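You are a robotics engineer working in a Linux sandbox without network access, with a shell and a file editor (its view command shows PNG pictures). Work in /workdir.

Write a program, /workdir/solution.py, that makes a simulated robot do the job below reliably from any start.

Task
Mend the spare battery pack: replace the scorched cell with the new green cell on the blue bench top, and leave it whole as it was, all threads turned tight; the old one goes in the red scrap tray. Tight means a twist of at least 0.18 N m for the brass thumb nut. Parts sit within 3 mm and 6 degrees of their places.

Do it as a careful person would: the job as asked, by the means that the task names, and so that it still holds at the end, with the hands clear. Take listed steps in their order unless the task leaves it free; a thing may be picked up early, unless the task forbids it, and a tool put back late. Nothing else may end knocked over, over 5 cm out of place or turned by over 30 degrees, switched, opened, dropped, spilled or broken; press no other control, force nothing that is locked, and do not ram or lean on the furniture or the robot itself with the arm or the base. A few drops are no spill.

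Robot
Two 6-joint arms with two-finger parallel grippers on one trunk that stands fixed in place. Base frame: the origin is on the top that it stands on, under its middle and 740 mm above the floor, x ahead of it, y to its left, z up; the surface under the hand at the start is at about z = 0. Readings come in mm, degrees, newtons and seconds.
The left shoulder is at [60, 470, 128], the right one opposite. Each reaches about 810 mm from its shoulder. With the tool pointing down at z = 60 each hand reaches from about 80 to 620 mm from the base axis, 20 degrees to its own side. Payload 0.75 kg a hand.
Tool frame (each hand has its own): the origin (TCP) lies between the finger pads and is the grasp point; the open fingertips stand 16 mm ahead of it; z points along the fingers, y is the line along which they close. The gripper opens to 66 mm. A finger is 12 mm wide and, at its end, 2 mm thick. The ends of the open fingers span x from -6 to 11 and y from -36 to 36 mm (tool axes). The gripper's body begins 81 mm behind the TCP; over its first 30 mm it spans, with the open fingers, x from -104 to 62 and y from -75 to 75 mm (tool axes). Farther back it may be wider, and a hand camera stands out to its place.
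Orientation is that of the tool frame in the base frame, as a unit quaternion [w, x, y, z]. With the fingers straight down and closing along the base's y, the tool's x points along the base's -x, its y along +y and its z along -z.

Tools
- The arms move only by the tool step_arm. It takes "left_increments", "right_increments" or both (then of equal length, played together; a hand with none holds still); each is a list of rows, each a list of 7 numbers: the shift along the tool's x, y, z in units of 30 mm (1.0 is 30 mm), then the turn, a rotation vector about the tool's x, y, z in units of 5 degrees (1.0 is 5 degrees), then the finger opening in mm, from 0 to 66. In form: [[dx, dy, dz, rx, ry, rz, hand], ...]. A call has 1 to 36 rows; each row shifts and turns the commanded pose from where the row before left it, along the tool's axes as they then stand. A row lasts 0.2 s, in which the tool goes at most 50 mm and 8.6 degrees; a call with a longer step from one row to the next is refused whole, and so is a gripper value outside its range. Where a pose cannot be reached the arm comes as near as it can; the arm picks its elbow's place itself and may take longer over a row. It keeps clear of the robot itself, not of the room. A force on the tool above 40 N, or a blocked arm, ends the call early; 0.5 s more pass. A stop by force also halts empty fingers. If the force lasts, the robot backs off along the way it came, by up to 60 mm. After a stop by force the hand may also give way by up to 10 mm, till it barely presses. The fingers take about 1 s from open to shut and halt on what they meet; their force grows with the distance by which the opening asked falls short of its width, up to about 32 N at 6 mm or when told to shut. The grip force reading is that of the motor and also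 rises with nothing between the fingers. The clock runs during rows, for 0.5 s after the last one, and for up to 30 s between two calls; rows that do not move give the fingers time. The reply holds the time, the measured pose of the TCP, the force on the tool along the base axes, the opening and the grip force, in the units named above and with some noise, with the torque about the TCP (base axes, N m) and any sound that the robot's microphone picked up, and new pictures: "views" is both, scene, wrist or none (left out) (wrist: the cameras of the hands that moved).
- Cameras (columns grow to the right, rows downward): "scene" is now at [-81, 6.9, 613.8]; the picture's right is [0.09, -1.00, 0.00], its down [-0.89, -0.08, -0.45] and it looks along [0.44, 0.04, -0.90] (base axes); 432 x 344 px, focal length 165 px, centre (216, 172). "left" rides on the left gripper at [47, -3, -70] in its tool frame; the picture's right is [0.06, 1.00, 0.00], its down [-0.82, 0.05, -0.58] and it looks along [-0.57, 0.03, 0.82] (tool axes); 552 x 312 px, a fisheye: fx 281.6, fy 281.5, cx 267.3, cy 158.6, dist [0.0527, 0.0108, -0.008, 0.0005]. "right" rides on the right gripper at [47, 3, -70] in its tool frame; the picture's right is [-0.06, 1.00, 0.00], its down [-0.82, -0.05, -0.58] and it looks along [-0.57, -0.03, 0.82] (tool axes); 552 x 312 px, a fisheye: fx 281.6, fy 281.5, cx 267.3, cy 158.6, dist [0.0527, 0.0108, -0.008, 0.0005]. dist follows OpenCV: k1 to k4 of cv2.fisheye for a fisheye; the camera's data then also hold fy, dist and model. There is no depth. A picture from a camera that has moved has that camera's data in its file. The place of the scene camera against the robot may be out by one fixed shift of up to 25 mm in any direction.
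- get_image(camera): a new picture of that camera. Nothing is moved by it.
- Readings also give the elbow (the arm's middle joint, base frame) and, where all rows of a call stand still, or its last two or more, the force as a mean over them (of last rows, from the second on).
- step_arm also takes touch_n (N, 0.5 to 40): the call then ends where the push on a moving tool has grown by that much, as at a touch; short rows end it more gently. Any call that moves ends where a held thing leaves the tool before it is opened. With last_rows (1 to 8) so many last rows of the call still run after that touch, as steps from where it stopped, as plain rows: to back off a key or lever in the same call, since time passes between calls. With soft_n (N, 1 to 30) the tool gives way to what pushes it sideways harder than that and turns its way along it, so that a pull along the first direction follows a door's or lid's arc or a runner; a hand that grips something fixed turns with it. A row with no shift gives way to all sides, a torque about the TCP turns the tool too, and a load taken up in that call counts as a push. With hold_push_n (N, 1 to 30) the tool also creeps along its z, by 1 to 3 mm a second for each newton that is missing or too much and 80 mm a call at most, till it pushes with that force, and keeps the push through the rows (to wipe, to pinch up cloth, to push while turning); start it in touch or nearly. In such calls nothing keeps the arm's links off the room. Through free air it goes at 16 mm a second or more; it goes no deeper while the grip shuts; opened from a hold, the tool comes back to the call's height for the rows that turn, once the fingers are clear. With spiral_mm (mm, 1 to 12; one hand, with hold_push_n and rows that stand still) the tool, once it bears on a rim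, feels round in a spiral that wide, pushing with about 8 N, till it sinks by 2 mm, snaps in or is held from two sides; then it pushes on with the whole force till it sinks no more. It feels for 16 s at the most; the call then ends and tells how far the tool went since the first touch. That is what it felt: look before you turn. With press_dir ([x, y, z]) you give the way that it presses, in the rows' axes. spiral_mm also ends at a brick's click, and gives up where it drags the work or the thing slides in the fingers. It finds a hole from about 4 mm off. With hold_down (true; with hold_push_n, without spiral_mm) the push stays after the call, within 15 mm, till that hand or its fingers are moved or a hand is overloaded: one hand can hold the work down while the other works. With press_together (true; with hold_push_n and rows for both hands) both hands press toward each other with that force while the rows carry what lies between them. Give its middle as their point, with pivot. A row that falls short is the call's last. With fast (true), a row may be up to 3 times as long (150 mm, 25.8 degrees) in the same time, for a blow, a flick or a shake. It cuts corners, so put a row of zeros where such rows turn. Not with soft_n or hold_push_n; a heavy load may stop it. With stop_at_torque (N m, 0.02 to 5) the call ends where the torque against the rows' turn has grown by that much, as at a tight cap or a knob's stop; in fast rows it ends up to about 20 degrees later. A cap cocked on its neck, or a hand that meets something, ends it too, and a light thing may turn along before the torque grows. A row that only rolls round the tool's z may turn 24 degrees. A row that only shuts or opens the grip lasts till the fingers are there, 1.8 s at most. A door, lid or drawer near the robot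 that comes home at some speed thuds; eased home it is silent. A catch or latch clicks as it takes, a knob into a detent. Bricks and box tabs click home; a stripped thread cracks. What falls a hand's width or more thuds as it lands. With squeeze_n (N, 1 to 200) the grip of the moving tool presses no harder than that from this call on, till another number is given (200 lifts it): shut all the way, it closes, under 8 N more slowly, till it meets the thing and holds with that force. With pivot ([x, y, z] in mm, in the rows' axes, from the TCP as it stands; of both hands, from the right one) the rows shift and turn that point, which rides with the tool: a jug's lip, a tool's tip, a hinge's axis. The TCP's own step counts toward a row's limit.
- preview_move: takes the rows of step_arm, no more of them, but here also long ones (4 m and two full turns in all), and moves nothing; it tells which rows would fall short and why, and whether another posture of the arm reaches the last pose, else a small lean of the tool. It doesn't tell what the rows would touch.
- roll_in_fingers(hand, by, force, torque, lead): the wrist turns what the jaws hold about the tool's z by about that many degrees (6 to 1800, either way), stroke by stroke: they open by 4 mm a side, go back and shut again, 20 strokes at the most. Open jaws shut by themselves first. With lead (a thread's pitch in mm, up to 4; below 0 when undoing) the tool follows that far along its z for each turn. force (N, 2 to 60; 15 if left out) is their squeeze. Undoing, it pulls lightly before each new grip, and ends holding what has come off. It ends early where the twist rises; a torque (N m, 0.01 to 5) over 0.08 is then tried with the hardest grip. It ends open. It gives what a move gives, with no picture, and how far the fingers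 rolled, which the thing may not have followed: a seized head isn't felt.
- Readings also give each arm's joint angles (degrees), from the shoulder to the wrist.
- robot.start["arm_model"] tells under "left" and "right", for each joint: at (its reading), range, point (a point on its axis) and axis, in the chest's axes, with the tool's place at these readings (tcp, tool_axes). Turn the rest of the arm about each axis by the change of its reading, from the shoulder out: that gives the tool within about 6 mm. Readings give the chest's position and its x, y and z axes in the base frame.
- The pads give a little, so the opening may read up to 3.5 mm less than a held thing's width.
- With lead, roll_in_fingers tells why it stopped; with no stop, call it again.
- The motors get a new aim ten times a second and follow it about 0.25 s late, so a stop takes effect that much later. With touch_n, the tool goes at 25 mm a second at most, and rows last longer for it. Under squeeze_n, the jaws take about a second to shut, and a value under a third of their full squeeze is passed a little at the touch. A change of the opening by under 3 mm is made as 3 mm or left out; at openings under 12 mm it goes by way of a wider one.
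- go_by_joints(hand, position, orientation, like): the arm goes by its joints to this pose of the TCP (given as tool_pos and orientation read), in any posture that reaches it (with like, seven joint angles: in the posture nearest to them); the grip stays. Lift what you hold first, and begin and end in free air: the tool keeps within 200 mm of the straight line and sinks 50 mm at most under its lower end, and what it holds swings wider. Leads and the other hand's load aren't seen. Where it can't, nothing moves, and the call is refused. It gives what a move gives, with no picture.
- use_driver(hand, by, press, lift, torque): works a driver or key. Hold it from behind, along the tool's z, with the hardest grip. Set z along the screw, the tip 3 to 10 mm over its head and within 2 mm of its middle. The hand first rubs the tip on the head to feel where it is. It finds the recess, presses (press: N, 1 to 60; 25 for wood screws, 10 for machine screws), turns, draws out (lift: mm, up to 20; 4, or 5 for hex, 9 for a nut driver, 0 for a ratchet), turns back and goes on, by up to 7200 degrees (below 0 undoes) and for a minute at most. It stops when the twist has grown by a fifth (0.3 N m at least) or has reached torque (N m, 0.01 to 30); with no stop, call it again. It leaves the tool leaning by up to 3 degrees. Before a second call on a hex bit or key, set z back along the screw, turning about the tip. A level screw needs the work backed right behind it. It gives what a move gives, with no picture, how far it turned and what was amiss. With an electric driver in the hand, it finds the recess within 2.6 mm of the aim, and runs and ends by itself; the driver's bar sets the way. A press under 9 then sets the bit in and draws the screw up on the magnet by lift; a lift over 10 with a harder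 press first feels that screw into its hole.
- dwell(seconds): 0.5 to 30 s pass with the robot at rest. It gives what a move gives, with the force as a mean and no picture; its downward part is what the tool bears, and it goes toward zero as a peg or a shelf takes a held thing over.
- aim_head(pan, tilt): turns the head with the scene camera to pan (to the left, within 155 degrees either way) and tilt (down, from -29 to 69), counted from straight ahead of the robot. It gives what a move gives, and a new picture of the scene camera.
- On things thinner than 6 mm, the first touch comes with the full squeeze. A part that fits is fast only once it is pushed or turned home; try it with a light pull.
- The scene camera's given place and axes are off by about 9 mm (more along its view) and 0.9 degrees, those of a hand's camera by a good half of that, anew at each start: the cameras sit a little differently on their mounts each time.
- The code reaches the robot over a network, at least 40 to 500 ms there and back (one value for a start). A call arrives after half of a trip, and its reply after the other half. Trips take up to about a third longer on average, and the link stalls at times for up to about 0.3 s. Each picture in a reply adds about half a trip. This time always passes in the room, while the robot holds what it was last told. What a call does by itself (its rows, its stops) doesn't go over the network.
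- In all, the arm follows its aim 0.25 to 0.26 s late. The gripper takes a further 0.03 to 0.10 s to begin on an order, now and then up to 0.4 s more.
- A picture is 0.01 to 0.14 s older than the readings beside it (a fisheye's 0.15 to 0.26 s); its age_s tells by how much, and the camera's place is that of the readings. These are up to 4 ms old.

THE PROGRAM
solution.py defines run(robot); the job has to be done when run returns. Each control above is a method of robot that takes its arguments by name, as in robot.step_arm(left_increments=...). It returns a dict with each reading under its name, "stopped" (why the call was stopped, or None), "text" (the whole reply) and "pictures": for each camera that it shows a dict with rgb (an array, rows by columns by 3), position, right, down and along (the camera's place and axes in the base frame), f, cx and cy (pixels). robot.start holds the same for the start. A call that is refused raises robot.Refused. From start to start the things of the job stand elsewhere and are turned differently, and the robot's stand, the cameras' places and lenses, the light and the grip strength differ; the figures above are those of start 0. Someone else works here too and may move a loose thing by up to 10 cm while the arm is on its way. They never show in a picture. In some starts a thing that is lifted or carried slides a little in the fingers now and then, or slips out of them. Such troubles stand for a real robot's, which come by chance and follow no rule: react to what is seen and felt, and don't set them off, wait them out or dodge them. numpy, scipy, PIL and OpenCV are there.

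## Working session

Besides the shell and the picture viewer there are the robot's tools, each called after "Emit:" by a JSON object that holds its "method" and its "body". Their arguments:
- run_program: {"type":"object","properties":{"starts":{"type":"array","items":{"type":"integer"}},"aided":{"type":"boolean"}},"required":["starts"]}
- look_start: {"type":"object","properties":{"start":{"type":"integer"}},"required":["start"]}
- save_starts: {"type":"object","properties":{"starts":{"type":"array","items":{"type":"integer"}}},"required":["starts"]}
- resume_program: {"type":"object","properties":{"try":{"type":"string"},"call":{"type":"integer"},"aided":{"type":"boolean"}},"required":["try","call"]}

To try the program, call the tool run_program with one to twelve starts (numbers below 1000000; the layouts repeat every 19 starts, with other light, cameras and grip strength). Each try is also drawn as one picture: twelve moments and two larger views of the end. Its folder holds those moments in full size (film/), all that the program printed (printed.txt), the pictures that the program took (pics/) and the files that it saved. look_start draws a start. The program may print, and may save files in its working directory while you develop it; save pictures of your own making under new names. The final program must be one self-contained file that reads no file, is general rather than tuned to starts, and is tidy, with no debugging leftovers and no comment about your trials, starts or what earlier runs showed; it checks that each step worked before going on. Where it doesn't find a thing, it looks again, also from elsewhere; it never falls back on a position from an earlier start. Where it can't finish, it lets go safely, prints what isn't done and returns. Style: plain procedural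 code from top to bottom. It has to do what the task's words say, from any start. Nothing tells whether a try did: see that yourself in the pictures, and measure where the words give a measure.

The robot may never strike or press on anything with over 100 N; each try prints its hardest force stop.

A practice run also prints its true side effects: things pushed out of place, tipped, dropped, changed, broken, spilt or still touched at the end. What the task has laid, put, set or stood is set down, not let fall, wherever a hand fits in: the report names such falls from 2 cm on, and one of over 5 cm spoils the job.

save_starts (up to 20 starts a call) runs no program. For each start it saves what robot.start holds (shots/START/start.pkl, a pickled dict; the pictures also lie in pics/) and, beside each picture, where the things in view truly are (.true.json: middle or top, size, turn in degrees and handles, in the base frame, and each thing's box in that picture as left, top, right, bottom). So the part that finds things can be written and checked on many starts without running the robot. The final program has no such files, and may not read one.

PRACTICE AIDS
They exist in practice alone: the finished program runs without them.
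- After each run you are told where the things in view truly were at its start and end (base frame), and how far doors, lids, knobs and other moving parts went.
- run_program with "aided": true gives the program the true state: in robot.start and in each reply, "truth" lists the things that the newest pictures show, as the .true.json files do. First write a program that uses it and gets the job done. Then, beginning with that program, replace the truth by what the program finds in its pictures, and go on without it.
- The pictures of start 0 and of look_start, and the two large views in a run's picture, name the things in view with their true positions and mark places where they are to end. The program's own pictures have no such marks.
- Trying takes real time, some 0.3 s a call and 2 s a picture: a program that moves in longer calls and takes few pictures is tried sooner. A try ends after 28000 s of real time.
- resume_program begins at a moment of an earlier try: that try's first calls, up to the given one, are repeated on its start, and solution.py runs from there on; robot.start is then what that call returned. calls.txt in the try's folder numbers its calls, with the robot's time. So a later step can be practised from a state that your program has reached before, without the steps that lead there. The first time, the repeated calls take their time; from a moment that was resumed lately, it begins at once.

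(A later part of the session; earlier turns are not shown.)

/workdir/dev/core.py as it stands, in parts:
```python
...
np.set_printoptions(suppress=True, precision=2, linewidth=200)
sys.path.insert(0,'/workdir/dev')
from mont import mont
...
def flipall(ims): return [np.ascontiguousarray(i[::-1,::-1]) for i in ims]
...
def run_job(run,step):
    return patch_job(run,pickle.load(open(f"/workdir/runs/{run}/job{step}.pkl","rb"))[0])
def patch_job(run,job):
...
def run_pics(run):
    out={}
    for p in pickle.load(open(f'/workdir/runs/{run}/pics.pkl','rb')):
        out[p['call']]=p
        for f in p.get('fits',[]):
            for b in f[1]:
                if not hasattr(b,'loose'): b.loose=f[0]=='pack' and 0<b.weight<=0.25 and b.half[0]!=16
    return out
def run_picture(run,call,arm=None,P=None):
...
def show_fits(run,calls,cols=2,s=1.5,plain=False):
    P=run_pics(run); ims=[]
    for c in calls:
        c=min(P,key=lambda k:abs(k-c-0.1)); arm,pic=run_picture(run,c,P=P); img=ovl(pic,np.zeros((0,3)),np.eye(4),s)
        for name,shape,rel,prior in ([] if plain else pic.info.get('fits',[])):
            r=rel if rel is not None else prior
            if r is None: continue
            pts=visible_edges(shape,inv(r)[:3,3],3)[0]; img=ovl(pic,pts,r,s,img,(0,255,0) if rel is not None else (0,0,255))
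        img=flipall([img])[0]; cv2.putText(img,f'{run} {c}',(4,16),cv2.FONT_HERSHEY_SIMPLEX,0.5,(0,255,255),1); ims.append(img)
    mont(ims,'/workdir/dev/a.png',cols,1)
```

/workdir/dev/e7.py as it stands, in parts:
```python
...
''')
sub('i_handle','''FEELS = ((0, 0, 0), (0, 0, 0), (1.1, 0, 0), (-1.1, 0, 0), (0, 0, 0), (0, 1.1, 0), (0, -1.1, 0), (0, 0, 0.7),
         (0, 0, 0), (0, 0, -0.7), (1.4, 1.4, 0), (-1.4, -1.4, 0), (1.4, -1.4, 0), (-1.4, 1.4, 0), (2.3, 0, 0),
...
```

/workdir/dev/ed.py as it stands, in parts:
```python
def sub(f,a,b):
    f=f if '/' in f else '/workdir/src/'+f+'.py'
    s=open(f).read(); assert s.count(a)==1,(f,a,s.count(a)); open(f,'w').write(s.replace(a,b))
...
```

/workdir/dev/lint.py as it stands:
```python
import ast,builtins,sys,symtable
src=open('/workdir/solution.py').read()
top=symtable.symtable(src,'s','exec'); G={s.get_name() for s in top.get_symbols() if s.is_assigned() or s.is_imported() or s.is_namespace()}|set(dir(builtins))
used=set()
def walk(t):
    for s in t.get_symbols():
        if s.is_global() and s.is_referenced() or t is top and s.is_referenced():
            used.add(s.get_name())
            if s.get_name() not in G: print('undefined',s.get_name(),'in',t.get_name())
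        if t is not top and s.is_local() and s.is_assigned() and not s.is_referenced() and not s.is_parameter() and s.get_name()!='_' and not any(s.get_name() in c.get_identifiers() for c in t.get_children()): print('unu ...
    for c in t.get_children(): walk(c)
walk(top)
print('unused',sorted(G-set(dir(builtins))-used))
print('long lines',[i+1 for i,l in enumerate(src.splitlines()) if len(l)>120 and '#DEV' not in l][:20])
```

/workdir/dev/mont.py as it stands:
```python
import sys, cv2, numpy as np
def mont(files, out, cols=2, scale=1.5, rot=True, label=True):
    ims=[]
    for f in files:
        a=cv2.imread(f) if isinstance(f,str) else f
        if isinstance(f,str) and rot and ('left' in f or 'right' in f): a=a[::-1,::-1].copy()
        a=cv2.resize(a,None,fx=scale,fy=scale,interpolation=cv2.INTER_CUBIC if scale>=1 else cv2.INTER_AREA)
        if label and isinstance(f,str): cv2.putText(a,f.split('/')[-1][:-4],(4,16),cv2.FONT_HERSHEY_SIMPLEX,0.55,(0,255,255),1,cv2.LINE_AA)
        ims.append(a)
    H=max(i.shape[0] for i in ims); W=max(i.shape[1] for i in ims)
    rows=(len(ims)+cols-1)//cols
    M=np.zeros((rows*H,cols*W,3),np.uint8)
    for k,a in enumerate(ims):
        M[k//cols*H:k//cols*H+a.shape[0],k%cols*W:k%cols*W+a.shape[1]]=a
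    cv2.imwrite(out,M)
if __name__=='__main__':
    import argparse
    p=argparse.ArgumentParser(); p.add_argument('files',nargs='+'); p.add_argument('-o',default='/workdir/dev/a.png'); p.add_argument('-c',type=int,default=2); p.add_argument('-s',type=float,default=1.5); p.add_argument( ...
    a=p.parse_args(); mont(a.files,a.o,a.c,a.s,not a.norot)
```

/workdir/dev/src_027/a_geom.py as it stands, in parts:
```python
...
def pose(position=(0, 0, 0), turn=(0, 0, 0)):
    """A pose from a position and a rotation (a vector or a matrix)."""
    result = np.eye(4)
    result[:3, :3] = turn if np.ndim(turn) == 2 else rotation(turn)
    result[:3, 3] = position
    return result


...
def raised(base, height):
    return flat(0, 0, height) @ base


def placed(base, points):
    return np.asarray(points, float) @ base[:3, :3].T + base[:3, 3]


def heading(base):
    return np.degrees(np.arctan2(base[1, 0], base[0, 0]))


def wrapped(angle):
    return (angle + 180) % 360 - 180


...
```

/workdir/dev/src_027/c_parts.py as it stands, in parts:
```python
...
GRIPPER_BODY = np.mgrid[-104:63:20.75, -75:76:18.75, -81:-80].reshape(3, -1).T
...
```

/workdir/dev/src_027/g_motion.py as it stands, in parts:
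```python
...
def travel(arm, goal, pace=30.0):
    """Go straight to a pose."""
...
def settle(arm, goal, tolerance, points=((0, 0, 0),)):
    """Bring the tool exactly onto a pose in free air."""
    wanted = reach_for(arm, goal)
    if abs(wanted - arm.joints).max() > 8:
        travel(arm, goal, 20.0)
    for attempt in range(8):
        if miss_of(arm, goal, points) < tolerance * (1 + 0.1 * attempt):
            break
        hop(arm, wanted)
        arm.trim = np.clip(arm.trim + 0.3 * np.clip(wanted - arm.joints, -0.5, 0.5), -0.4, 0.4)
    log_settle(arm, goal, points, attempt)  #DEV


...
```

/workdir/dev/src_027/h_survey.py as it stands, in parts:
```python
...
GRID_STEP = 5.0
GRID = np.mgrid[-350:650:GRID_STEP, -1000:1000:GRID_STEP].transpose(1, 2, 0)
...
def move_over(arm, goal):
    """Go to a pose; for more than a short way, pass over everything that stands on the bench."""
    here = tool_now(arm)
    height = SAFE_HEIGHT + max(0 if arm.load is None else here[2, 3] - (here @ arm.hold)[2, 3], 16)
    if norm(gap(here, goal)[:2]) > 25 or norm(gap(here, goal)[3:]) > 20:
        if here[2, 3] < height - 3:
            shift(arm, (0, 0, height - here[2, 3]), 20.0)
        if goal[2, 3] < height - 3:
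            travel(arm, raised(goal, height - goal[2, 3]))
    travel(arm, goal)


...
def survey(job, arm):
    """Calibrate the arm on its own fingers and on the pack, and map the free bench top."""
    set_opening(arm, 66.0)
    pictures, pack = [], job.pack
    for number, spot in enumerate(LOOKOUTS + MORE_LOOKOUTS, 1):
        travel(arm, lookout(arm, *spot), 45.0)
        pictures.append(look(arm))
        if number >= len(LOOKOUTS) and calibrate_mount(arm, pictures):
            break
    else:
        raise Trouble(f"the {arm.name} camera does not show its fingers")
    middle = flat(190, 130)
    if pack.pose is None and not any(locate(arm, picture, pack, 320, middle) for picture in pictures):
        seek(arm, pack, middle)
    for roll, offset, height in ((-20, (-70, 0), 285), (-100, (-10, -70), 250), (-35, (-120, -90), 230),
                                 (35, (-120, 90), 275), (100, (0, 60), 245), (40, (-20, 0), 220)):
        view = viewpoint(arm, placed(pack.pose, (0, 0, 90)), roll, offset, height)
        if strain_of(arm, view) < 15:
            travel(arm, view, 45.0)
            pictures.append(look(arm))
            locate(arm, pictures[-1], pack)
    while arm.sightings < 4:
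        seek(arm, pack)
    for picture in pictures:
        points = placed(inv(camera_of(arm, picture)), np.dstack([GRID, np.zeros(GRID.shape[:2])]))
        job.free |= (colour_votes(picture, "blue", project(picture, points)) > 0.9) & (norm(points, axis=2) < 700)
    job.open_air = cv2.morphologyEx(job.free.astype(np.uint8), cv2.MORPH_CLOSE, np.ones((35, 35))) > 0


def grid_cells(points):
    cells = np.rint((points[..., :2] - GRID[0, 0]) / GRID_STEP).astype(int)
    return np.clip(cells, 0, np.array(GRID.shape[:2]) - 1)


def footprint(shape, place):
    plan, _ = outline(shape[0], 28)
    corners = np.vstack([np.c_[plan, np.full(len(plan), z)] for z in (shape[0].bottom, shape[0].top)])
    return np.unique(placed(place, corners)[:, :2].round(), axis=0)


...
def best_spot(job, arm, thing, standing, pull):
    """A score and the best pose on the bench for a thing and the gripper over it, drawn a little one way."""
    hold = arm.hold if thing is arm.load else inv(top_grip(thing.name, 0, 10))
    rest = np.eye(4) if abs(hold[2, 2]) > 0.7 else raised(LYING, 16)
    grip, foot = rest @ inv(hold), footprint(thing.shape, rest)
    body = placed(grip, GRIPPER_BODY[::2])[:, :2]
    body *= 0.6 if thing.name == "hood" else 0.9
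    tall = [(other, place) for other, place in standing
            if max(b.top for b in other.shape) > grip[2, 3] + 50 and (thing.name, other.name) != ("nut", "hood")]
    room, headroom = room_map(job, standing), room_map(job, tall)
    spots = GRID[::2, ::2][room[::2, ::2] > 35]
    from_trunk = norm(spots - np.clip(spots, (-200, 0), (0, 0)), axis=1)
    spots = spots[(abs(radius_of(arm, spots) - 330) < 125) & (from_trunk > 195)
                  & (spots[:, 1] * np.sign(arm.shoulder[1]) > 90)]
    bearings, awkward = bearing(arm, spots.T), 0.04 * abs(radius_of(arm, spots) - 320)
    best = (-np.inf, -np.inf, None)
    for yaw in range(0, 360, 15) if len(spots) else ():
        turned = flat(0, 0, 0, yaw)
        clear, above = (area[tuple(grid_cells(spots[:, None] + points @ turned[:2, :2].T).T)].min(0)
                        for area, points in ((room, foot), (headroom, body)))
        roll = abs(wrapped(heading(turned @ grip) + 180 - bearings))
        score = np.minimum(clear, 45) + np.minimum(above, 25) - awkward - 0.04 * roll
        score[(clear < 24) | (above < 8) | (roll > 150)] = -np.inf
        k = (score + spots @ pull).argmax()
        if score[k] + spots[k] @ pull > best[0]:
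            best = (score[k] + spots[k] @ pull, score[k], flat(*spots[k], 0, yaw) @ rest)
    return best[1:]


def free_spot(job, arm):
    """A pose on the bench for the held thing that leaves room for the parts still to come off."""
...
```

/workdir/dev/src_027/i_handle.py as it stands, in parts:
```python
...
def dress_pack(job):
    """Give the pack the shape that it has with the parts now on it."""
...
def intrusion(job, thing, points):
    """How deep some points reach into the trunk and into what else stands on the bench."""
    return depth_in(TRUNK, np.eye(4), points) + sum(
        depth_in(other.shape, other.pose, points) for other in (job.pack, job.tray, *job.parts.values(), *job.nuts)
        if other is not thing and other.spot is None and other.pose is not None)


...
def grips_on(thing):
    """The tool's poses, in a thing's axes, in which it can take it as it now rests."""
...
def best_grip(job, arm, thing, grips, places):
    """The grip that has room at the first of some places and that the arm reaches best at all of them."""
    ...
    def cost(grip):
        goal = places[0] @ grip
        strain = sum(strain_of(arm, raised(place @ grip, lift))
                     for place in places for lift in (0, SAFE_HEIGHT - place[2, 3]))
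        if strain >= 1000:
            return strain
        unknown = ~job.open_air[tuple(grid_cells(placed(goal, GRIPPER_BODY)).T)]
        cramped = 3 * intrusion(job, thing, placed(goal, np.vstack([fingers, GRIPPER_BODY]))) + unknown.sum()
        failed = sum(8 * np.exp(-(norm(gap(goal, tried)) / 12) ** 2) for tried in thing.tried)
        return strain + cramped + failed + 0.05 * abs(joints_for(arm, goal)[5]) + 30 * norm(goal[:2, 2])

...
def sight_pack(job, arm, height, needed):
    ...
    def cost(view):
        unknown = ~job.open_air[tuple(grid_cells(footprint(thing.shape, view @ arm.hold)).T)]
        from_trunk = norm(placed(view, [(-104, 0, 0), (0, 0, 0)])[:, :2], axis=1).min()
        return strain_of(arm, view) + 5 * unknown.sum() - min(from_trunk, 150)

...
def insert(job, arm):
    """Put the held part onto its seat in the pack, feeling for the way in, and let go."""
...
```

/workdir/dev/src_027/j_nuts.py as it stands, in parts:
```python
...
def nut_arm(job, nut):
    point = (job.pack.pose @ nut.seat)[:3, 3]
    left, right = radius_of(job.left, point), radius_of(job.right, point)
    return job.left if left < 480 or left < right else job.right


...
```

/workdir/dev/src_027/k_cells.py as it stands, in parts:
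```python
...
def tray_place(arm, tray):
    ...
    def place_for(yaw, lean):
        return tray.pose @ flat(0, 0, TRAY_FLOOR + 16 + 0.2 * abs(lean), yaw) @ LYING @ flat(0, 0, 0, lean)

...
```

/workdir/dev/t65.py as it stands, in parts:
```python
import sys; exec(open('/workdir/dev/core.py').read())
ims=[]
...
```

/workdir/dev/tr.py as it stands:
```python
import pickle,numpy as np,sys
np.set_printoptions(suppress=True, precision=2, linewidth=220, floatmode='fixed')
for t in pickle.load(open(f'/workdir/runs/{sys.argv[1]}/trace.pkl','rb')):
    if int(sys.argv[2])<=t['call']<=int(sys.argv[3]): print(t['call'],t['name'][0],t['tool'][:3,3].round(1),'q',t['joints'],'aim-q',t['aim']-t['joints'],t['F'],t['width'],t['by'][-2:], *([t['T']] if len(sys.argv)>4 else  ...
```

```bash
cd /workdir && python3 dev/tr.py 027_start124 532 536 | cut -c1-200; python3 dev/tr.py 027_start124 552 556 | cut -c1-200; cat dev/core.py | head -40; python3 - <<'E'
import sys; sys.path.insert(0,'/workdir/dev'); from ed import *
sub('h_survey', """    job.open_air = cv2.morphologyEx(job.free.astype(np.uint8), cv2.MORPH_CLOSE, np.ones((35, 35))) > 0
""", """    open_air = cv2.morphologyEx(job.free.astype(np.uint8), cv2.MORPH_CLOSE, np.ones((35, 35)))
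    job.leeway = cv2.distanceTransform(open_air, cv2.DIST_L2, 5) * GRID_STEP
""")
E
cat dev/ed.py
```

```text
532 l [289.30 420.90 170.30] q [ 12.07 -22.74 123.71   0.91  77.56 -31.89] aim-q [-0.29 -0.43 -0.81  0.20 -0.06 -0.38] [-2.7, 0.9, -1.7] 56.2 ['follow', 'play']
533 l [289.20 423.10  87.20] q [ 11.54 -16.94 135.79   0.91  59.45 -32.68] aim-q [ 0.24  0.07  0.30  0.17 -0.43  0.39] [0.3, -0.8, 2.6] 56.2 ['follow', 'play']
534 l [289.20 423.00  86.60] q [ 11.55 -16.86 135.85   0.92  59.33 -32.68] aim-q [ 0.22 -0.02  0.24  0.16 -0.31  0.39] [0.7, -0.9, 2.9] 56.2 ['look', 'play']
535 l [290.60 421.00  65.00] q [ 11.98 -14.55 138.59   0.90  53.33 -29.70] aim-q [0.00 0.00 0.00 0.00 0.00 0.00] [-2.9, -1.1, 3.4] 55.8 ['follow', 'play']
536 l [289.50 422.60 176.90] q [ 11.65 -24.57 123.90   0.90  76.94 -30.30] aim-q [ 0.33  0.30 -0.80  0.01 -0.04  0.60] [0.5, -1.0, -3.3] 55.8 ['follow', 'play']
552 l [286.40 420.00  42.40] q [ 12.50 -11.34 140.87   0.80  48.91 -14.90] aim-q [-0.90  0.32 -0.44  0.04 -0.64 -2.51] [-12.5, -2.0, 12.1] 54.6 ['settle', 'hop']
553 l [286.40 420.00  42.30] q [ 12.52 -11.34 140.90   0.78  48.85 -14.93] aim-q [-1.02  0.38 -0.31  0.03 -0.66 -2.57] [-12.6, -2.4, 13.9] 54.6 ['settle', 'hop']
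554 l [286.40 420.00  42.30] q [ 12.52 -11.34 140.90   0.78  48.85 -14.93] aim-q [-1.02  0.38 -0.31  0.03 -0.66 -2.57] [-12.2, -2.7, 14.7] 54.2 ['look', 'play']
555 l [286.50 418.40  39.10] q [ 12.68 -11.12 141.48   1.14  47.50 -13.58] aim-q [0.00 0.00 0.00 0.00 0.00 0.00] [-2.0, -2.1, 4.6] 55.0 ['glide', 'hop']
556 l [288.20 419.60  82.30] q [ 12.18 -17.01 136.93   1.27  57.56 -14.51] aim-q [ 0.50 -0.58 -0.46 -0.18 -0.11  1.01] [0.3, -0.5, -4.3] 55.8 ['follow', 'play']
import pickle,glob,sys,time
for f in ['_head']+sorted(p.split('/')[-1][:-3] for p in glob.glob('/workdir/src/[a-y]_*.py')): exec(compile(open(f'/workdir/src/{f}.py').read(),f,'exec'))
np.set_printoptions(suppress=True, precision=2, linewidth=200)
sys.path.insert(0,'/workdir/dev')
from mont import mont
def ovl(pic,pts,rel,s=2,img=None,col=(0,255,0)):
    if img is None: img=cv2.resize(np.ascontiguousarray(pic.lens['rgb'][...,::-1]),None,fx=s,fy=s,interpolation=cv2.INTER_CUBIC)
    X=placed(rel,pts)
    for u in (project(pic,X[X[:,2]>1])+.5)*s-.5: cv2.circle(img,tuple(int(v) for v in np.round(np.clip(u,-1e3,1e4)*16)),10,col,-1,cv2.LINE_AA,4)
    return img
def flipall(ims): return [np.ascontiguousarray(i[::-1,::-1]) for i in ims]
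def dataset(run,h,start=None):
    L=pickle.load(open(f'/workdir/runs/{run}/log.pkl','rb')); st=L[0] if start is None else pickle.load(open(f'/workdir/shots/{start}/start.pkl','rb'))
    arm=new_arm(Record(start=st),h); P=[]
    for i,r in enumerate(L[1:]):
        if h in r.get('pictures',{}):
            take_readings(arm,r.get('state',r)); p=new_picture(arm,r['pictures'][h]); p.i=i+1; p.truth=r.get('truth'); P.append(p)
    return arm,P
DEBUG=False
import json,os,builtins
for _n in ('log_note','log_call','log_fits','log_hold','log_settle'): globals()[_n]=lambda *a,**k: None
def run_job(run,step):
    return patch_job(run,pickle.load(open(f"/workdir/runs/{run}/job{step}.pkl","rb"))[0])
def patch_job(run,job):
    for a in (job.left,job.right):
        if not hasattr(a,"balance") and "first_balance" in globals(): a.balance=first_balance(cv2.imread(f"/workdir/runs/{run}/pics/000_{a.name}.png")[...,::-1])
    for t in [job.pack,job.tray,job.old,job.new,*job.nuts,*job.parts.values()]:
        for k,v in dict(level=None,watcher=None,tried=[]).items():
            if not hasattr(t,k): setattr(t,k,v)
        for b in t.shape:
            if not hasattr(b,"loose"): b.loose=t is job.pack and 0<b.weight<=0.25 and b.half[0]!=16
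    return job
def run_job0(run,step):
    return pickle.load(open(f'/workdir/runs/{run}/job{step}.pkl','rb'))[0]
def run_pics(run):
    out={}
    for p in pickle.load(open(f'/workdir/runs/{run}/pics.pkl','rb')):
        out[p['call']]=p
        for f in p.get('fits',[]):
            for b in f[1]:
def sub(f,a,b):
    f=f if '/' in f else '/workdir/src/'+f+'.py'
    s=open(f).read(); assert s.count(a)==1,(f,a,s.count(a)); open(f,'w').write(s.replace(a,b))
def func(f,name,new):
    import re
    f=f if '/' in f else '/workdir/src/'+f+'.py'
    s=open(f).read(); m=re.search(r'^def '+name+r'\(.*?(?=^\S|\Z)',s.replace('\ndef '+name+'(','\ndef '+name+'('),re.S|re.M)
    i=m.start(); j=re.compile(r'^\S',re.M).search(s,s.index('\n',i)+1); j=j.start() if j else len(s)
    new=new.strip('\n'); open(f,'w').write((s[:i]+(new+'\n\n\n' if new else '')+s[j:]).rstrip('\n')+'\n')
```

```bash
cd /workdir && python3 - <<'E'
import sys; sys.path.insert(0,'/workdir/dev'); from ed import *
sub('h_survey', """def grid_cells(points):
    cells = np.rint((points[..., :2] - GRID[0, 0]) / GRID_STEP).astype(int)
    return np.clip(cells, 0, np.array(GRID.shape[:2]) - 1)
""", """def grid_cells(points):
    cells = np.rint((points[..., :2] - GRID[0, 0]) / GRID_STEP).astype(int)
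    return np.clip(cells, 0, np.array(GRID.shape[:2]) - 1)


def map_values(area, points):
    return area[tuple(grid_cells(points).T)]
""")
sub('h_survey', """        clear, above = (area[tuple(grid_cells(spots[:, None] + points @ turned[:2, :2].T).T)].min(0)
                        for area, points in ((room, foot), (headroom, body)))
        roll = abs(wrapped(heading(turned @ grip) + 180 - bearings))
        score = np.minimum(clear, 45) + np.minimum(above, 25) - awkward - 0.04 * roll
""", """        clear, above, from_edge = (map_values(area, spots[:, None] + points @ turned[:2, :2].T).min(0)
                                   for area, points in ((room, foot), (headroom, body), (job.leeway, foot)))
        roll = abs(wrapped(heading(turned @ grip) + 180 - bearings))
        score = (np.minimum(clear, 45) + np.minimum(above, 25) - 0.2 * np.maximum(100 - from_edge, 0)
                 - awkward - 0.04 * roll)
""")
sub('h_survey', '''    """Calibrate the arm on its own fingers and on the pack, and map the free bench top."""
''', '''    """Calibrate the arm on its own fingers and on the pack, and map the bench.

    job.free is where its top shows; job.leeway is how far it is to its edge or to something bulky.
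    """
''')
sub('h_survey', """            travel(arm, raised(goal, height - goal[2, 3]))
    travel(arm, goal)
""", """            travel(arm, raised(goal, height - goal[2, 3]))
    travel(arm, goal, 15.0 if goal[2, 3] < height else 30.0)
""")
sub('g_motion', "        travel(arm, goal, 20.0)\n    for attempt", "        travel(arm, goal, 10.0)\n    for attempt")
sub('i_handle', """        unknown = ~job.open_air[tuple(grid_cells(placed(goal, GRIPPER_BODY)).T)]
        cramped = 3 * intrusion(job, thing, placed(goal, np.vstack([fingers, GRIPPER_BODY]))) + unknown.sum()
""", """        hand = placed(goal, np.vstack([fingers, GRIPPER_BODY]))
        unknown = np.clip(1 - map_values(job.leeway, hand) / 25, 0, 1)
        cramped = 3 * intrusion(job, thing, hand) + unknown.sum() + 5 * unknown[:len(fingers)].sum()
""")
sub('i_handle', """        unknown = ~job.open_air[tuple(grid_cells(footprint(thing.shape, view @ arm.hold)).T)]
""", """        unknown = map_values(job.leeway, footprint(thing.shape, view @ arm.hold)) == 0
""")
sub('k_cells', "TRAY_FLOOR + 16 + 0.2 * abs(lean)", "TRAY_FLOOR + 18 + 0.2 * abs(lean)")
sub('/workdir/dev/core.py', "def patch_job(run,job):\n", "def patch_job(run,job):\n    if hasattr(job,'open_air'): job.leeway=cv2.distanceTransform(job.open_air.astype(np.uint8), cv2.DIST_L2, 5) * GRID_STEP\n    if hasattr(job,'leeway'): job.open_air=job.leeway>0\n")
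E
cat > dev/t70.py <<'E'
# replay the parking plan on recorded jobs, with and without the edge term
import sys; exec(open('/workdir/dev/core.py').read())
ims=[]
for run in sys.argv[1:]:
    job=run_job(run,1); t0=time.time(); out=[]
    log_note=lambda *a: out.append(a)
    order=[(n,nut_arm(job,n)) for n in job.nuts]+[(job.parts[k],job.left) for k in ('hood','board','spacer')]
    try:
        for th,arm in order:
            th.pose=job.pack.pose@th.spot
            g=best_grip(job,arm,th,grips_on(th),[th.pose]); arm.load,arm.hold=th,inv(g); th.spot=None; dress_pack(job)
            th.pose=free_spot(job,arm); arm.load=None
    except Trouble as e: print(run,e)
    print(run,'%.0fs'%(time.time()-t0),[(o[1],round(o[4]),int(map_values(job.leeway,footprint(th.shape,th.pose)).min())) for o,(th,_) in zip(out,order)],flush=True)
    im=np.zeros(job.free.shape+(3,),np.uint8); im[job.open_air]=(90,90,90); im[job.free]=(200,150,100); s=2
    im=cv2.resize(im,None,fx=s,fy=s,interpolation=cv2.INTER_NEAREST)
    px=lambda p:((np.asarray(p)[...,:2]-GRID[0,0])/GRID_STEP*s)[...,::-1].astype(np.int32)
    for t in [job.pack,*job.parts.values(),*job.nuts]:
        if t.pose is not None and t.spot is None: cv2.polylines(im,[cv2.convexHull(px(footprint(t.shape,t.pose)))],True,(0,255,255))
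    for p in ((0,0),(60,470),(60,-470)): cv2.circle(im,tuple(map(int,px(p))),3,(0,255,0),-1)
    im=flipall([im])[0][:, :480]; cv2.putText(im,run,(4,14),0,.5,(255,255,255)); ims.append(im)
mont(ims,'/workdir/dev/a.png',4,0.8)
E
python3 dev/t70.py 027_start{130,124,123,131,120,114,21,27} 026_start{22,28,35,23}
```

```text
027_start130 45s [('nut', 54, 170), ('nut', 54, 170), ('hood', 54, 187), ('board', 52, 85), ('spacer', 47, 41)]
027_start124 27s [('nut', 62, 100), ('nut', 62, 255), ('hood', 62, 75), ('board', 64, 170), ('spacer', 64, 80)]
027_start123 21s [('nut', 56, 95), ('nut', 45, 77), ('hood', 56, 55), ('board', 60, 129), ('spacer', 63, 208)]
027_start131 2s [('nut', 61, 85), ('nut', 70, 115), ('hood', 63, 105), ('board', 60, 127), ('spacer', 66, 100)]
027_start120 28s [('nut', 63, 115), ('nut', 48, 150), ('hood', 50, 137), ('board', 50, 75), ('spacer', 63, 100)]
027_start114 2s [('nut', 70, 130), ('nut', 65, 157), ('hood', 65, 95), ('board', 65, 100), ('spacer', 66, 100)]
027_start21 10s [('nut', 61, 154), ('nut', 58, 135), ('hood', 58, 65), ('board', 59, 100), ('spacer', 65, 115)]
027_start27 3s [('nut', 62, 105), ('nut', 62, 195), ('hood', 63, 110), ('board', 63, 105), ('spacer', 65, 90)]
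026_start22 31s [('nut', 57, 95), ('nut', 57, 78), ('hood', 57, 50), ('board', 58, 120), ('spacer', 59, 80)]
026_start28 22s [('nut', 54, 90), ('nut', 54, 151), ('hood', 54, 50), ('board', 58, 85), ('spacer', 64, 170)]
026_start35 37s [('nut', 52, 89), ('nut', 49, 70), ('hood', 49, 100), ('board', 49, 46), ('spacer', 53, 197)]
026_start23 7s [('nut', 60, 100), ('nut', 61, 80), ('hood', 63, 100), ('board', 64, 100), ('spacer', 68, 105)]
```

View /workdir/dev/a.png

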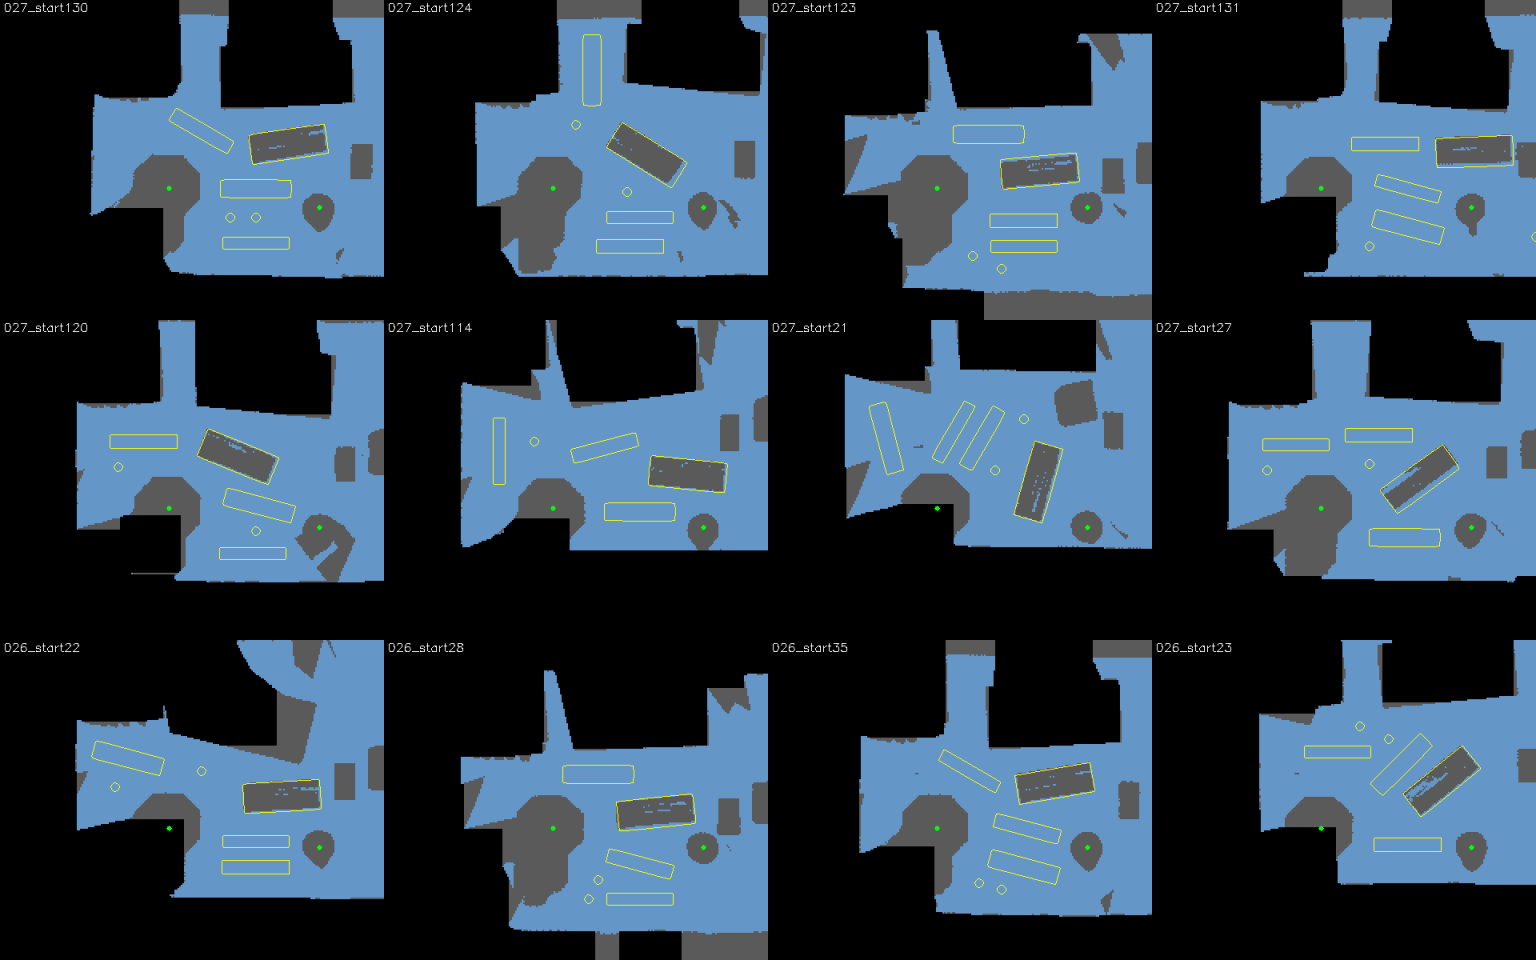

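```bash
cd /workdir && python3 - <<'E'
import sys; sys.path.insert(0,'/workdir/dev'); from ed import *
sub('h_survey', "cv2.MORPH_CLOSE, np.ones((35, 35)))", "cv2.MORPH_CLOSE, np.ones((35, 35)), borderValue=0)")
import cv2, numpy as np
a=np.zeros((60,60),np.uint8); a[10:40,10:40]=1
print(cv2.morphologyEx(a,cv2.MORPH_CLOSE,np.ones((35,35))).sum(), cv2.morphologyEx(a,cv2.MORPH_CLOSE,np.ones((35,35)),borderValue=0).sum())
E
python3 dev/build.py && python3 dev/lint.py; cat src/b_edges.py
```

```text
1600 529
1839 lines
unused local along in visible_edges
unused local brightness in calibrate_mount
unused local score in search
unused local loose in locate_load
unused local plan in footprint
unused local vacant in dress_pack
unused ['RESUME', 'os']
long lines [1795, 1801, 1802, 1804, 1807, 1809, 1810, 1821, 1833, 1839]
# ------------------------------------------------------------------ shapes and their edges
# A shape is a list of upright blocks with rounded corners; one without height is a mark.
# A block's weight tells how much its edges count in a fit; loose blocks shift and turn together within their play.

NEAR_REACHES, WIDE_REACHES = (6, 4, 3, 2, 2), (11, 8, 5, 3.5, 2.5, 2, 2)
PLAY = np.array([0.7, 0.7, 0.4])


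def block(half_x, half_y, corner, bottom, top, colour=None, x=0.0, weight=1.0):
    return Record(half=np.array([half_x, half_y], float), corner=corner, bottom=bottom, top=top,
                  colour=colour, middle=np.array([x, 0.0]), weight=weight, loose=False)


def disc(radius, bottom, top, colour=None, x=0.0, weight=1.0):
    return block(radius, radius, radius, bottom, top, colour, x, weight)


def lifted(shape, height, x=0.0, weight=1.0, loose=False):
    return [Record(**{**vars(b), "bottom": b.bottom + height, "top": b.top + height, "middle": b.middle + (x, 0),
                      "weight": b.weight * weight, "loose": loose}) for b in shape]


def outline(b, spacing):
    """Points round a block and their outward normals, in plan."""
    inner = b.half - b.corner
    count = max(3, int(np.pi / 2 * b.corner / spacing * 1.5))
    points, normals = [], []
    for quarter, signs in enumerate(((1, 1), (-1, 1), (-1, -1), (1, -1))):
        angles = (quarter + (np.arange(count) + 0.5) / count) * np.pi / 2
        arc = np.c_[np.cos(angles), np.sin(angles)]
        side = np.array([-np.sin(quarter * np.pi / 2), np.cos(quarter * np.pi / 2)])
        length = 2 * inner[quarter % 2]
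        steps = int(length / spacing)
        along = np.outer((np.arange(steps) + 0.5) * length / max(steps, 1), (-side[1], side[0]))
        points += [inner * signs + b.corner * arc, inner * signs + b.corner * side + along]
        normals += [arc, np.tile(side, (steps, 1))]
    return np.vstack(points) + b.middle, np.vstack(normals)


def hidden_by(b, points, eye):
    """Which points does the block hide from the eye?"""
    rays = eye - points
    rays[np.abs(rays) < 1e-9] = 1e-9
    low = (np.r_[b.middle - b.half, b.bottom] + 0.05 - points) / rays
    high = (np.r_[b.middle + b.half, b.top] - 0.05 - points) / rays
    enter, leave = np.minimum(low, high).max(1), np.maximum(low, high).min(1)
    if b.corner == b.half[0]:
        offset = points[:, :2] - b.middle
        square = (rays[:, :2] ** 2).sum(1)
        nearest = -(offset * rays[:, :2]).sum(1) / square
        depth = nearest ** 2 - ((offset ** 2).sum(1) - b.corner ** 2) / square
        enter = np.maximum(enter, nearest - np.sqrt(np.maximum(depth, 0)))
        leave = np.minimum(leave, nearest + np.sqrt(np.maximum(depth, 0)))
    return (leave > np.maximum(enter, 0) + 1e-6) & (enter < 1)


def visible_edges(shape, eye, spacing=2.5):
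    """Points on the outlines and marks that the eye sees, with their directions, weights and looseness."""
    found = []
    for b in shape:
        if not b.weight:
            continue
        plan, normals = outline(b, spacing)
        facing = ((eye[:2] - plan) * normals).sum(1) > 0
        along = np.c_[-normals[:, 1], normals[:, 0], np.zeros(len(plan))]
        rims = [(b.top, facing != (eye[2] > b.top)), (b.bottom, facing != (eye[2] < b.bottom))]
        if b.top == b.bottom:
            rims = [(b.top, np.ones(len(plan), bool))]
        points = [np.c_[plan, np.full(len(plan), z)][shown] for z, shown in rims]
        directions = [along[shown] for _, shown in rims]
        heights = np.arange(b.bottom + spacing / 2, b.top, spacing)
        for k in np.flatnonzero(facing != np.roll(facing, 1)):
            centre = plan[k] - b.corner * normals[k]
            to_eye = eye[:2] - centre
            angle = np.arctan2(to_eye[1], to_eye[0]) + (-1 if facing[k] else 1) * np.arccos(
                min(1.0, b.corner / norm(to_eye)))
            rim = centre + b.corner * np.array([np.cos(angle), np.sin(angle)])
            points.append(np.c_[np.tile(rim, (len(heights), 1)), heights])
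            directions.append(np.tile((0.0, 0.0, 1.0), (len(heights), 1)))
        points, directions = np.vstack(points), np.vstack(directions)
        shown = np.ones(len(points), bool)
        for other in shape:
            if other is not b and other.top > other.bottom:
                shown &= ~hidden_by(other, points, eye)
        found.append((points[shown], directions[shown], np.full(shown.sum(), b.weight),
                      np.full(shown.sum(), bool(b.loose))))
    return [np.concatenate(part) for part in zip(*found)]


def project(picture, points):
    """Pixels of points given in the camera's axes."""
    lens = picture.lens
    radius = np.hypot(points[..., 0], points[..., 1]) + 1e-9
    if lens.get("model") == "fisheye":
        angle = np.arctan2(radius, points[..., 2])
        spread = angle * np.polyval([*lens["dist"][::-1], 1], np.minimum(angle, 1.4) ** 2)
    else:
        spread = radius / np.maximum(points[..., 2], 1e-3)
    focal = (lens["f"], lens.get("fy", lens["f"]))
    return points[..., :2] * (spread / radius)[..., None] * focal + (lens["cx"], lens["cy"])


def sample(image, pixels):
    grid = np.clip(pixels, -1e4, 1e4).astype(np.float32)
    return cv2.remap(image, grid if grid.ndim == 3 else grid[:, None], None, cv2.INTER_LINEAR)


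def nearest_edges(picture, pixels, normals, reach):
    """How far along each normal the likeliest edge lies, how strong it is and whether it can be seen."""
    steps = np.arange(-reach - 1, reach + 1.01, 0.5)
    lines = pixels[:, None] + steps[:, None] * normals[:, None]
    across = (normals[:, ::-1] * (1.2, -1.2))[:, None]
    profile = sum(sample(picture.rgb, lines + side * across) for side in (-1, 0, 1)) / 3
    slope = norm(profile[:, 2:] - profile[:, :-2], axis=2)
    steps, clear = steps[1:-1], sample(picture.clear, lines)[:, 1:-1] > 0.99
    peak = np.zeros_like(clear)
    peak[:, 1:-1] = (slope[:, 1:-1] >= slope[:, :-2]) & (slope[:, 1:-1] > slope[:, 2:])
    merit = (peak & clear) * np.sqrt(slope) * np.exp(-(steps / reach) ** 2)
    rows, best = np.arange(len(pixels)), np.clip(merit.argmax(1), 1, len(steps) - 2)
    before, top, after = (slope[rows, best + k] for k in (-1, 0, 1))
    offset = steps[best] + np.clip((before - after) / np.minimum(before - 2 * top + after, -1e-6), -2, 2) / 4
    return offset, top * (merit[rows, best] > 0), clear[:, len(steps) // 2]


def edge_pixels(picture, relative, points, directions):
    """Where edge points fall in the picture, and the directions across them there."""
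    pixels = project(picture, placed(relative, points))
    tangents = project(picture, placed(relative, points + 0.1 * directions)) - pixels
    return pixels, tangents[:, ::-1] * (1, -1) / (norm(tangents, axis=1, keepdims=True) + 1e-12)


def slide_to_edges(picture, shape, relative):
    """The shift along a long shape's x that best brings its crosswise edges onto the picture's."""
    points, directions, *_ = visible_edges(shape, inv(relative)[:3, 3])
    crosswise = abs(directions[:, 0]) < 0.7
    shifts, scores = np.arange(-60, 60.1, 1.0), []
    for shift in shifts:
        pixels, normals = edge_pixels(picture, relative, points[crosswise] + (shift, 0, 0), directions[crosswise])
        step = norm(sample(picture.rgb, pixels + 1.5 * normals) - sample(picture.rgb, pixels - 1.5 * normals), axis=2)
        scores.append(((np.minimum(step / 25, 1) - 0.5) * sample(picture.clear, pixels)).sum())
    return shifts[np.argmax(scores)]


def fit_edges(picture, edges_for, seen_from, prior, covariance, start=None, reaches=NEAR_REACHES):
    """Adjust a state so that a shape's edges lie on the picture's.

    seen_from(state) is the shape's pose in the camera's axes, edges_for(eye) its edges.
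    """
    stiffness = block_diag(inv(covariance), np.diag(PLAY ** -2))
    state, play = np.array(prior if start is None else start, float), np.zeros(3)
    result = Record(state=state, covariance=covariance, support=0.0, share=0.0)
    for reach in reaches:
        relative = seen_from(state)
        points, directions, worth, loose = edges_for(inv(relative)[:3, 3])
        if len(points) < 8:
            return result
        points = np.where(loose[:, None], placed(flat(*play[:2], 0, play[2]), points), points)
        pixels, normals = edge_pixels(picture, relative, points, directions)
        offsets, strength, clear = nearest_edges(picture, pixels, normals, reach)
        used = clear & (strength > 2.5)
        if used.sum() < 8:
            return result
        by_pose = np.stack([((project(picture, placed(nudged(relative, step), points)) - pixels)
                             * normals).sum(1) for step in np.eye(6) * 0.01], 1) / 0.01
        by_state = np.stack([difference(relative, seen_from(state + step))
                             for step in np.eye(len(state)) * 0.01], 1) / 0.01
        slopes = np.c_[by_pose @ by_state, by_pose[:, [0, 1, 5]] * loose[:, None]]
        width, change = max(0.6, 0.3 * reach), np.zeros(len(stiffness))
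        trust = used * worth * np.minimum(strength / 12, 1) / width ** 2 / max(2, worth[used].sum() / 60)
        for _ in range(5):
            weights = trust / (1 + ((offsets - slopes @ change) / width) ** 2) ** 2
            normal = slopes.T @ (slopes * weights[:, None]) + stiffness
            change = np.linalg.solve(normal, slopes.T @ (weights * offsets) - stiffness @ np.r_[state - prior, play])
        state, play = state + change[:-3], play + change[-3:]
    slack = np.hypot(1.2, 0.35 * picture.lens["f"] / norm(placed(relative, points), axis=1))
    agree = used * np.exp(-((offsets - slopes @ change) / slack) ** 2) * np.minimum(strength / 6, 1)
    crosswise = clear & (abs(directions[:, 0]) < 0.7)
    share = min(agree.sum() / clear.sum(), (agree[crosswise].sum() + 2) / (crosswise.sum() + 2))
    strain = np.r_[state - prior, play] @ stiffness @ np.r_[state - prior, play]
    return Record(state=state, covariance=inv(normal)[:-3, :-3], share=share, support=share * agree.sum() - strain)
```

```bash
cd /workdir && for d in runs/026_* runs/027_*; do echo "$d: $(awk '/== 7/,/== 8/' $d/log.txt | tail -n 4 | head -n 3 | cut -c1-200 | sed -E 's/ d \[[^]]*\]//' | tr -s ' ' | tr '\n' '|' | cut -c1-230)"; done
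```

```text
runs/026_start21:  [285] r scrap tray [375.4 38.5 -0.9] -80.3 0.75/0.90/70 0.37/0.64/15 0.36/0.61/14| [285] r old cell [403.2 20.4 23.1] 39.4 0.76/0.31/45 0.51/0.13/18 0.28/0.49/5| [285] in tray [-7.94 6.98 24.64]|
runs/026_start22:  [279] r scrap tray [ 247.2 -204.7 -1.8] -0.4 0.86/0.94/91 0.86/0.94/99 0.47/0.60/36| [279] r old cell [ 232.3 -234.4 21.1] 97.1 0.73/-0.01/64 0.44/0.88/9 0.24/0.96/6| [279] in tray [ 2.87 0.88 23.95]|
runs/026_start23:  [279] r scrap tray [ 293.1 -304.9 0.3] 0.2 0.90/0.95/91 0.90/0.95/90 0.25/0.55/9| [279] r old cell [ 253.9 -327.1 20.7] 45.7 0.78/0.84/46 0.71/0.21/57 0.25/0.99/5| [279] in tray [-9.03 -5.11 20.35]|
runs/026_start24:  [304] r scrap tray [ 143.8 -219.7 -0.6] -0.5 0.85/0.91/94 0.84/0.91/94 0.51/0.50/46| [304] r old cell [ 151.3 -253. 20. ] 156.2 0.79/0.21/71 0.40/0.82/9 0.28/0.84/7| [304] in tray [ 8.41 2.66 21.86]|
runs/026_start26:  [280] r scrap tray [ 191.9 -255.1 -2.1] -0.4 0.90/0.85/98 0.76/0.85/75 0.36/0.66/16| [280] r old cell [ 175. -285.1 19.4] 77.8 0.72/0.05/63 0.33/0.47/16 0.33/0.65/13| [280] in tray [ 0.89 2.13 23.58]|
runs/026_start27:  [278] r settle glide [ 1.08 0.67 5.93 0.48 -0.4 -0.17] F [-2.7, -3.3, 19.0]| [282] r scrap tray [ 247.4 -201.7 -2.3] 0.0 0.92/0.94/117 0.92/0.94/116 0.38/0.60/26| [282] r NO old cell 0.51/0.89/11 0.32/0.76/7 0.22/0.84/4|
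runs/026_start28:  [294] r settle glide [ 0.43 1.73 5.71 0.71 -0.18 0.11] F [-3.0, -5.1, 23.4]| [298] r scrap tray [ 136.6 -201.5 -2.7] -0.1 0.87/0.89/80 0.87/0.89/80 0.42/0.62/21| [298] r NO old cell 0.51/-0.10/29 0.34/0.83/9 0.26/0.60/7|
runs/026_start31:  [368] r scrap tray [ 140.5 -199.8 -1. ] 1.3 0.85/0.94/109 0.88/0.87/111 0.48/0.66/44| [368] r old cell [ 124. -227.5 19.5] 125.8 0.75/0.14/67 0.46/0.78/11 0.28/0.72/9| [368] in tray [ 0.06 3.99 21.73]|
runs/026_start33:  [283] r settle glide [ 0.25 0.09 1.9 -0.07 -0.04 0.09] F [-1.1, -1.3, 7.1]| [287] r scrap tray [ 341.8 -204.4 -0. ] 0.2 0.91/0.88/103 0.87/0.86/90 0.58/0.42/42| [287] r NO old cell 0.49/-0.10/29 0.37/0.93/10 0.34/0.87/10|
runs/026_start34:  [273] r settle glide [ 1.06 0.56 5.89 0.23 -0.22 -0.19] F [-1.3, -2.3, 13.1]| [277] r scrap tray [324.8 -84.4 -1.9] -1.4 0.87/0.88/88 0.88/0.91/94 0.44/0.63/31| [277] r NO old cell 0.37/0.53/16 0.46/-0.01/24 0.29/0.54/9|
runs/026_start35:  [278] r scrap tray [ 188.8 -253. -1.2] -0.6 0.88/0.89/111 0.89/0.89/114 0.46/0.62/42| [278] r old cell [ 172.8 -283.6 19.3] 69.9 0.82/0.06/77 0.62/0.18/30 0.25/0.56/6| [278] in tray [ 2.85 1.47 23.13]|
runs/026_start37:  [302] r scrap tray [ 295.7 -255.7 -2.3] 0.3 0.92/0.96/111 0.92/0.96/111 0.44/0.59/23| [302] r old cell [ 266.7 -273.8 20.6] 36.2 0.74/0.06/63 0.38/0.81/11 0.41/0.68/8| [302] in tray [ 2.31 0.03 24.9 ]|
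runs/027_start114:  [271] r settle glide [ 0.78 1.27 5.6 0.18 -0.13 0.15] F [-2.1, -1.8, 16.5]| [275] r scrap tray [ 337.5 -204. -0.9] 0.4 0.92/0.96/105 0.92/0.96/106 0.46/0.33/23| [275] r NO old cell 0.41/0.80/12 0.40/0.34/10 0.27/0.67/6|
runs/027_start115:  [286] r scrap tray [ 339.7 -205.4 -1.4] 0.2 0.92/0.92/106 0.91/0.92/105 0.53/0.59/34| [286] r old cell [ 309.6 -224.5 22. ] -99.1 0.75/0.12/64 0.47/0.87/16 0.34/0.59/9| [286] in tray [ 0.13 -1.34 24.71]|
runs/027_start120:  [279] r scrap tray [ 240.1 -204.6 -2.3] 0.8 0.88/0.93/97 0.89/0.93/99 0.50/0.49/35| [279] r old cell [ 226.5 -234.5 20.3] 109.3 0.80/0.13/74 0.45/0.84/9 0.21/0.53/5| [279] in tray [ 3.21 1.42 24.09]|
runs/027_start123:  [300] r scrap tray [ 141.7 -206.5 -1. ] -0.2 0.86/0.93/89 0.86/0.93/89 0.47/0.44/27| [300] r old cell [ 127. -235.4 19.8] 153.6 0.74/0.17/64 0.40/0.80/6 0.33/-0.03/12| [300] in tray [ 2.53 2.52 21.68]|
runs/027_start124:  [291] r scrap tray [ 185.4 -253.1 -0.2] -0.6 0.84/0.94/81 0.83/0.93/81 0.42/0.50/23| [291] r old cell [ 171. -279.2 18.1] 40.1 0.71/0.25/57 0.34/0.71/8 0.28/0.77/7| [291] in tray [ 3.06 4.32 18.53]|
runs/027_start125:  [286] r scrap tray [ 342.3 -195.6 -1.4] 0.1 0.89/0.95/88 0.88/0.95/88 0.42/0.69/21| [286] r old cell [ 301.1 -230.2 22.6] 12.9 0.77/0.87/47 0.38/0.60/13 0.26/0.68/6| [286] in tray [-10.72 -18.17 25.19]|
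runs/027_start126:  [366] r scrap tray [ 141.4 -200.3 -0.5] 0.6 0.84/0.92/99 0.84/0.92/99 0.47/0.60/36| [366] r old cell [ 126.1 -227.9 20.1] 134.0 0.73/0.09/65 0.37/0.79/10 0.39/0.84/6| [366] in tray [ 2.04 3.29 21.45]|
runs/027_start127:  [276] r scrap tray [ 290.8 -202.2 -2.7] 0.9 0.89/0.94/102 0.88/0.94/100 0.51/0.49/38| [276] r old cell [ 277.9 -232.4 19.6] 44.1 0.74/0.02/65 0.52/0.57/21 0.48/0.76/10| [276] in tray [ 4.07 0.88 24.33]|
runs/027_start130:  [290] r scrap tray [ 188.3 -253.3 -2.1] -0.4 0.89/0.91/96 0.76/0.92/76 0.47/0.55/26| [290] r old cell [ 171. -279.9 16.6] 62.1 0.71/0.31/58 0.37/0.56/16 0.23/0.59/7| [290] in tray [ 0.93 4.75 20.36]|
runs/027_start131:  [280] r scrap tray [ 192.2 -302. -0.3] 0.5 0.92/0.93/112 0.92/0.93/113 0.48/0.59/40| [280] r old cell [ 175.7 -333.5 19.8] 85.1 0.81/0.04/75 0.50/0.84/12 0.37/0.60/8| [280] in tray [-0.17 0.92 21.51]|
runs/027_start21:  [306] r scrap tray [378.2 38.1 -0.8] -80.0 0.87/0.85/92 0.85/0.87/76 0.43/0.70/21| [306] r old cell [410.3 24.3 23. ] 42.4 0.55/0.57/25 0.42/0.05/11 0.40/-0.21/12| [306] in tray [-11.21 10.31 25.2 ]|
runs/027_start27:  [287] r scrap tray [ 246.1 -201.6 -1.1] 1.6 0.87/0.93/102 0.87/0.93/103 0.47/0.48/27| [287] r old cell [ 233.3 -232.6 20.1] 123.6 0.79/0.05/71 0.66/-0.01/35 0.43/0.89/8| [287] in tray [ 4.21 -0.17 21.9 ]|
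```

```bash
cd /workdir && cat dev/sf.py dev/t40.py; sed -n 40,70p dev/core.py; cat > dev/t71.py <<'E'
import sys; exec(open('/workdir/dev/core.py').read())
ims=[]
for run,c in (('026_start27',282),('026_start28',298),('026_start33',287),('026_start34',277),('027_start114',275),('027_start21',306),('027_start125',286),('026_start22',279)):
    job=run_job(run,8); P=run_pics(run); pic=run_picture(run,job,P[c]) if 0 else None
E
ls runs/026_start27/pics | head -5
```

```text
import sys; exec(open('/workdir/dev/core.py').read())
import argparse
p=argparse.ArgumentParser(); p.add_argument('run'); p.add_argument('calls',nargs='+',type=int); p.add_argument('-c',type=int,default=2); p.add_argument('-s',type=float,default=1.5); p.add_argument('-p',action='store_true')
a=p.parse_args(); os.path.exists('/workdir/dev/a.png') and os.remove('/workdir/dev/a.png'); show_fits(a.run,a.calls,a.c,a.s,a.p)
import sys; exec(open('/workdir/dev/core.py').read())
run=sys.argv[1]; P=run_pics(run); ims=[]
COL=dict(blue=(255,128,0),yellow=(0,255,255),green=(0,255,0),red=(0,0,255),brown=(0,80,160),grey=(200,200,200),dark=(70,0,70))
for c in map(int,sys.argv[2:]):
    c=min(P,key=lambda k:abs(k-c-0.1)); arm,pic=run_picture(run,c,P=P)
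    im=np.zeros(pic.rgb.shape,np.uint8)
    for k,v in COL.items(): im[pic.colours[k]]=v
    im[pic.colours['grey']&pic.colours['dark']]=(130,100,130)
    ims+=flipall([pic.lens['rgb'][...,::-1],im])
mont(ims,'/workdir/dev/a.png',2,1)
        out[p['call']]=p
        for f in p.get('fits',[]):
            for b in f[1]:
                if not hasattr(b,'loose'): b.loose=f[0]=='pack' and 0<b.weight<=0.25 and b.half[0]!=16
    return out
def run_picture(run,call,arm=None,P=None):
    P=P or run_pics(run); p=P[call]
    if arm is None:
        job=run_job(run,sorted(int(f.split('job')[-1][:-4]) for f in glob.glob(f'/workdir/runs/{run}/job*.pkl'))[0]); arm=getattr(job,p['name'])
    fs=sorted((x for x in glob.glob(f'/workdir/runs/{run}/pics/*.json') if 'true' not in x and not x.split('/')[-1].startswith('000')),key=lambda x:int(x.split('/')[-1].split('_')[0]))
    f=fs[len(fs)-len(P)+sorted(P).index(call)][:-5]
    lens=json.load(open(f+'.json')); lens['rgb']=cv2.imread(f+'.png')[...,::-1]
    arm.joints,arm.width,arm.errors,arm.hold=p['joints'],p['width'],p['errors'].copy(),p['hold']
    pic=new_picture(arm,lens); pic.info=p; pic.file=f
    return arm,pic
def show_fits(run,calls,cols=2,s=1.5,plain=False):
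    P=run_pics(run); ims=[]
    for c in calls:
        c=min(P,key=lambda k:abs(k-c-0.1)); arm,pic=run_picture(run,c,P=P); img=ovl(pic,np.zeros((0,3)),np.eye(4),s)
        for name,shape,rel,prior in ([] if plain else pic.info.get('fits',[])):
            r=rel if rel is not None else prior
            if r is None: continue
            pts=visible_edges(shape,inv(r)[:3,3],3)[0]; img=ovl(pic,pts,r,s,img,(0,255,0) if rel is not None else (0,0,255))
        img=flipall([img])[0]; cv2.putText(img,f'{run} {c}',(4,16),cv2.FONT_HERSHEY_SIMPLEX,0.5,(0,255,255),1); ims.append(img)
    mont(ims,'/workdir/dev/a.png',cols,1)
000_left.json
000_left.png
000_right.json
000_right.png
000_scene.json
```

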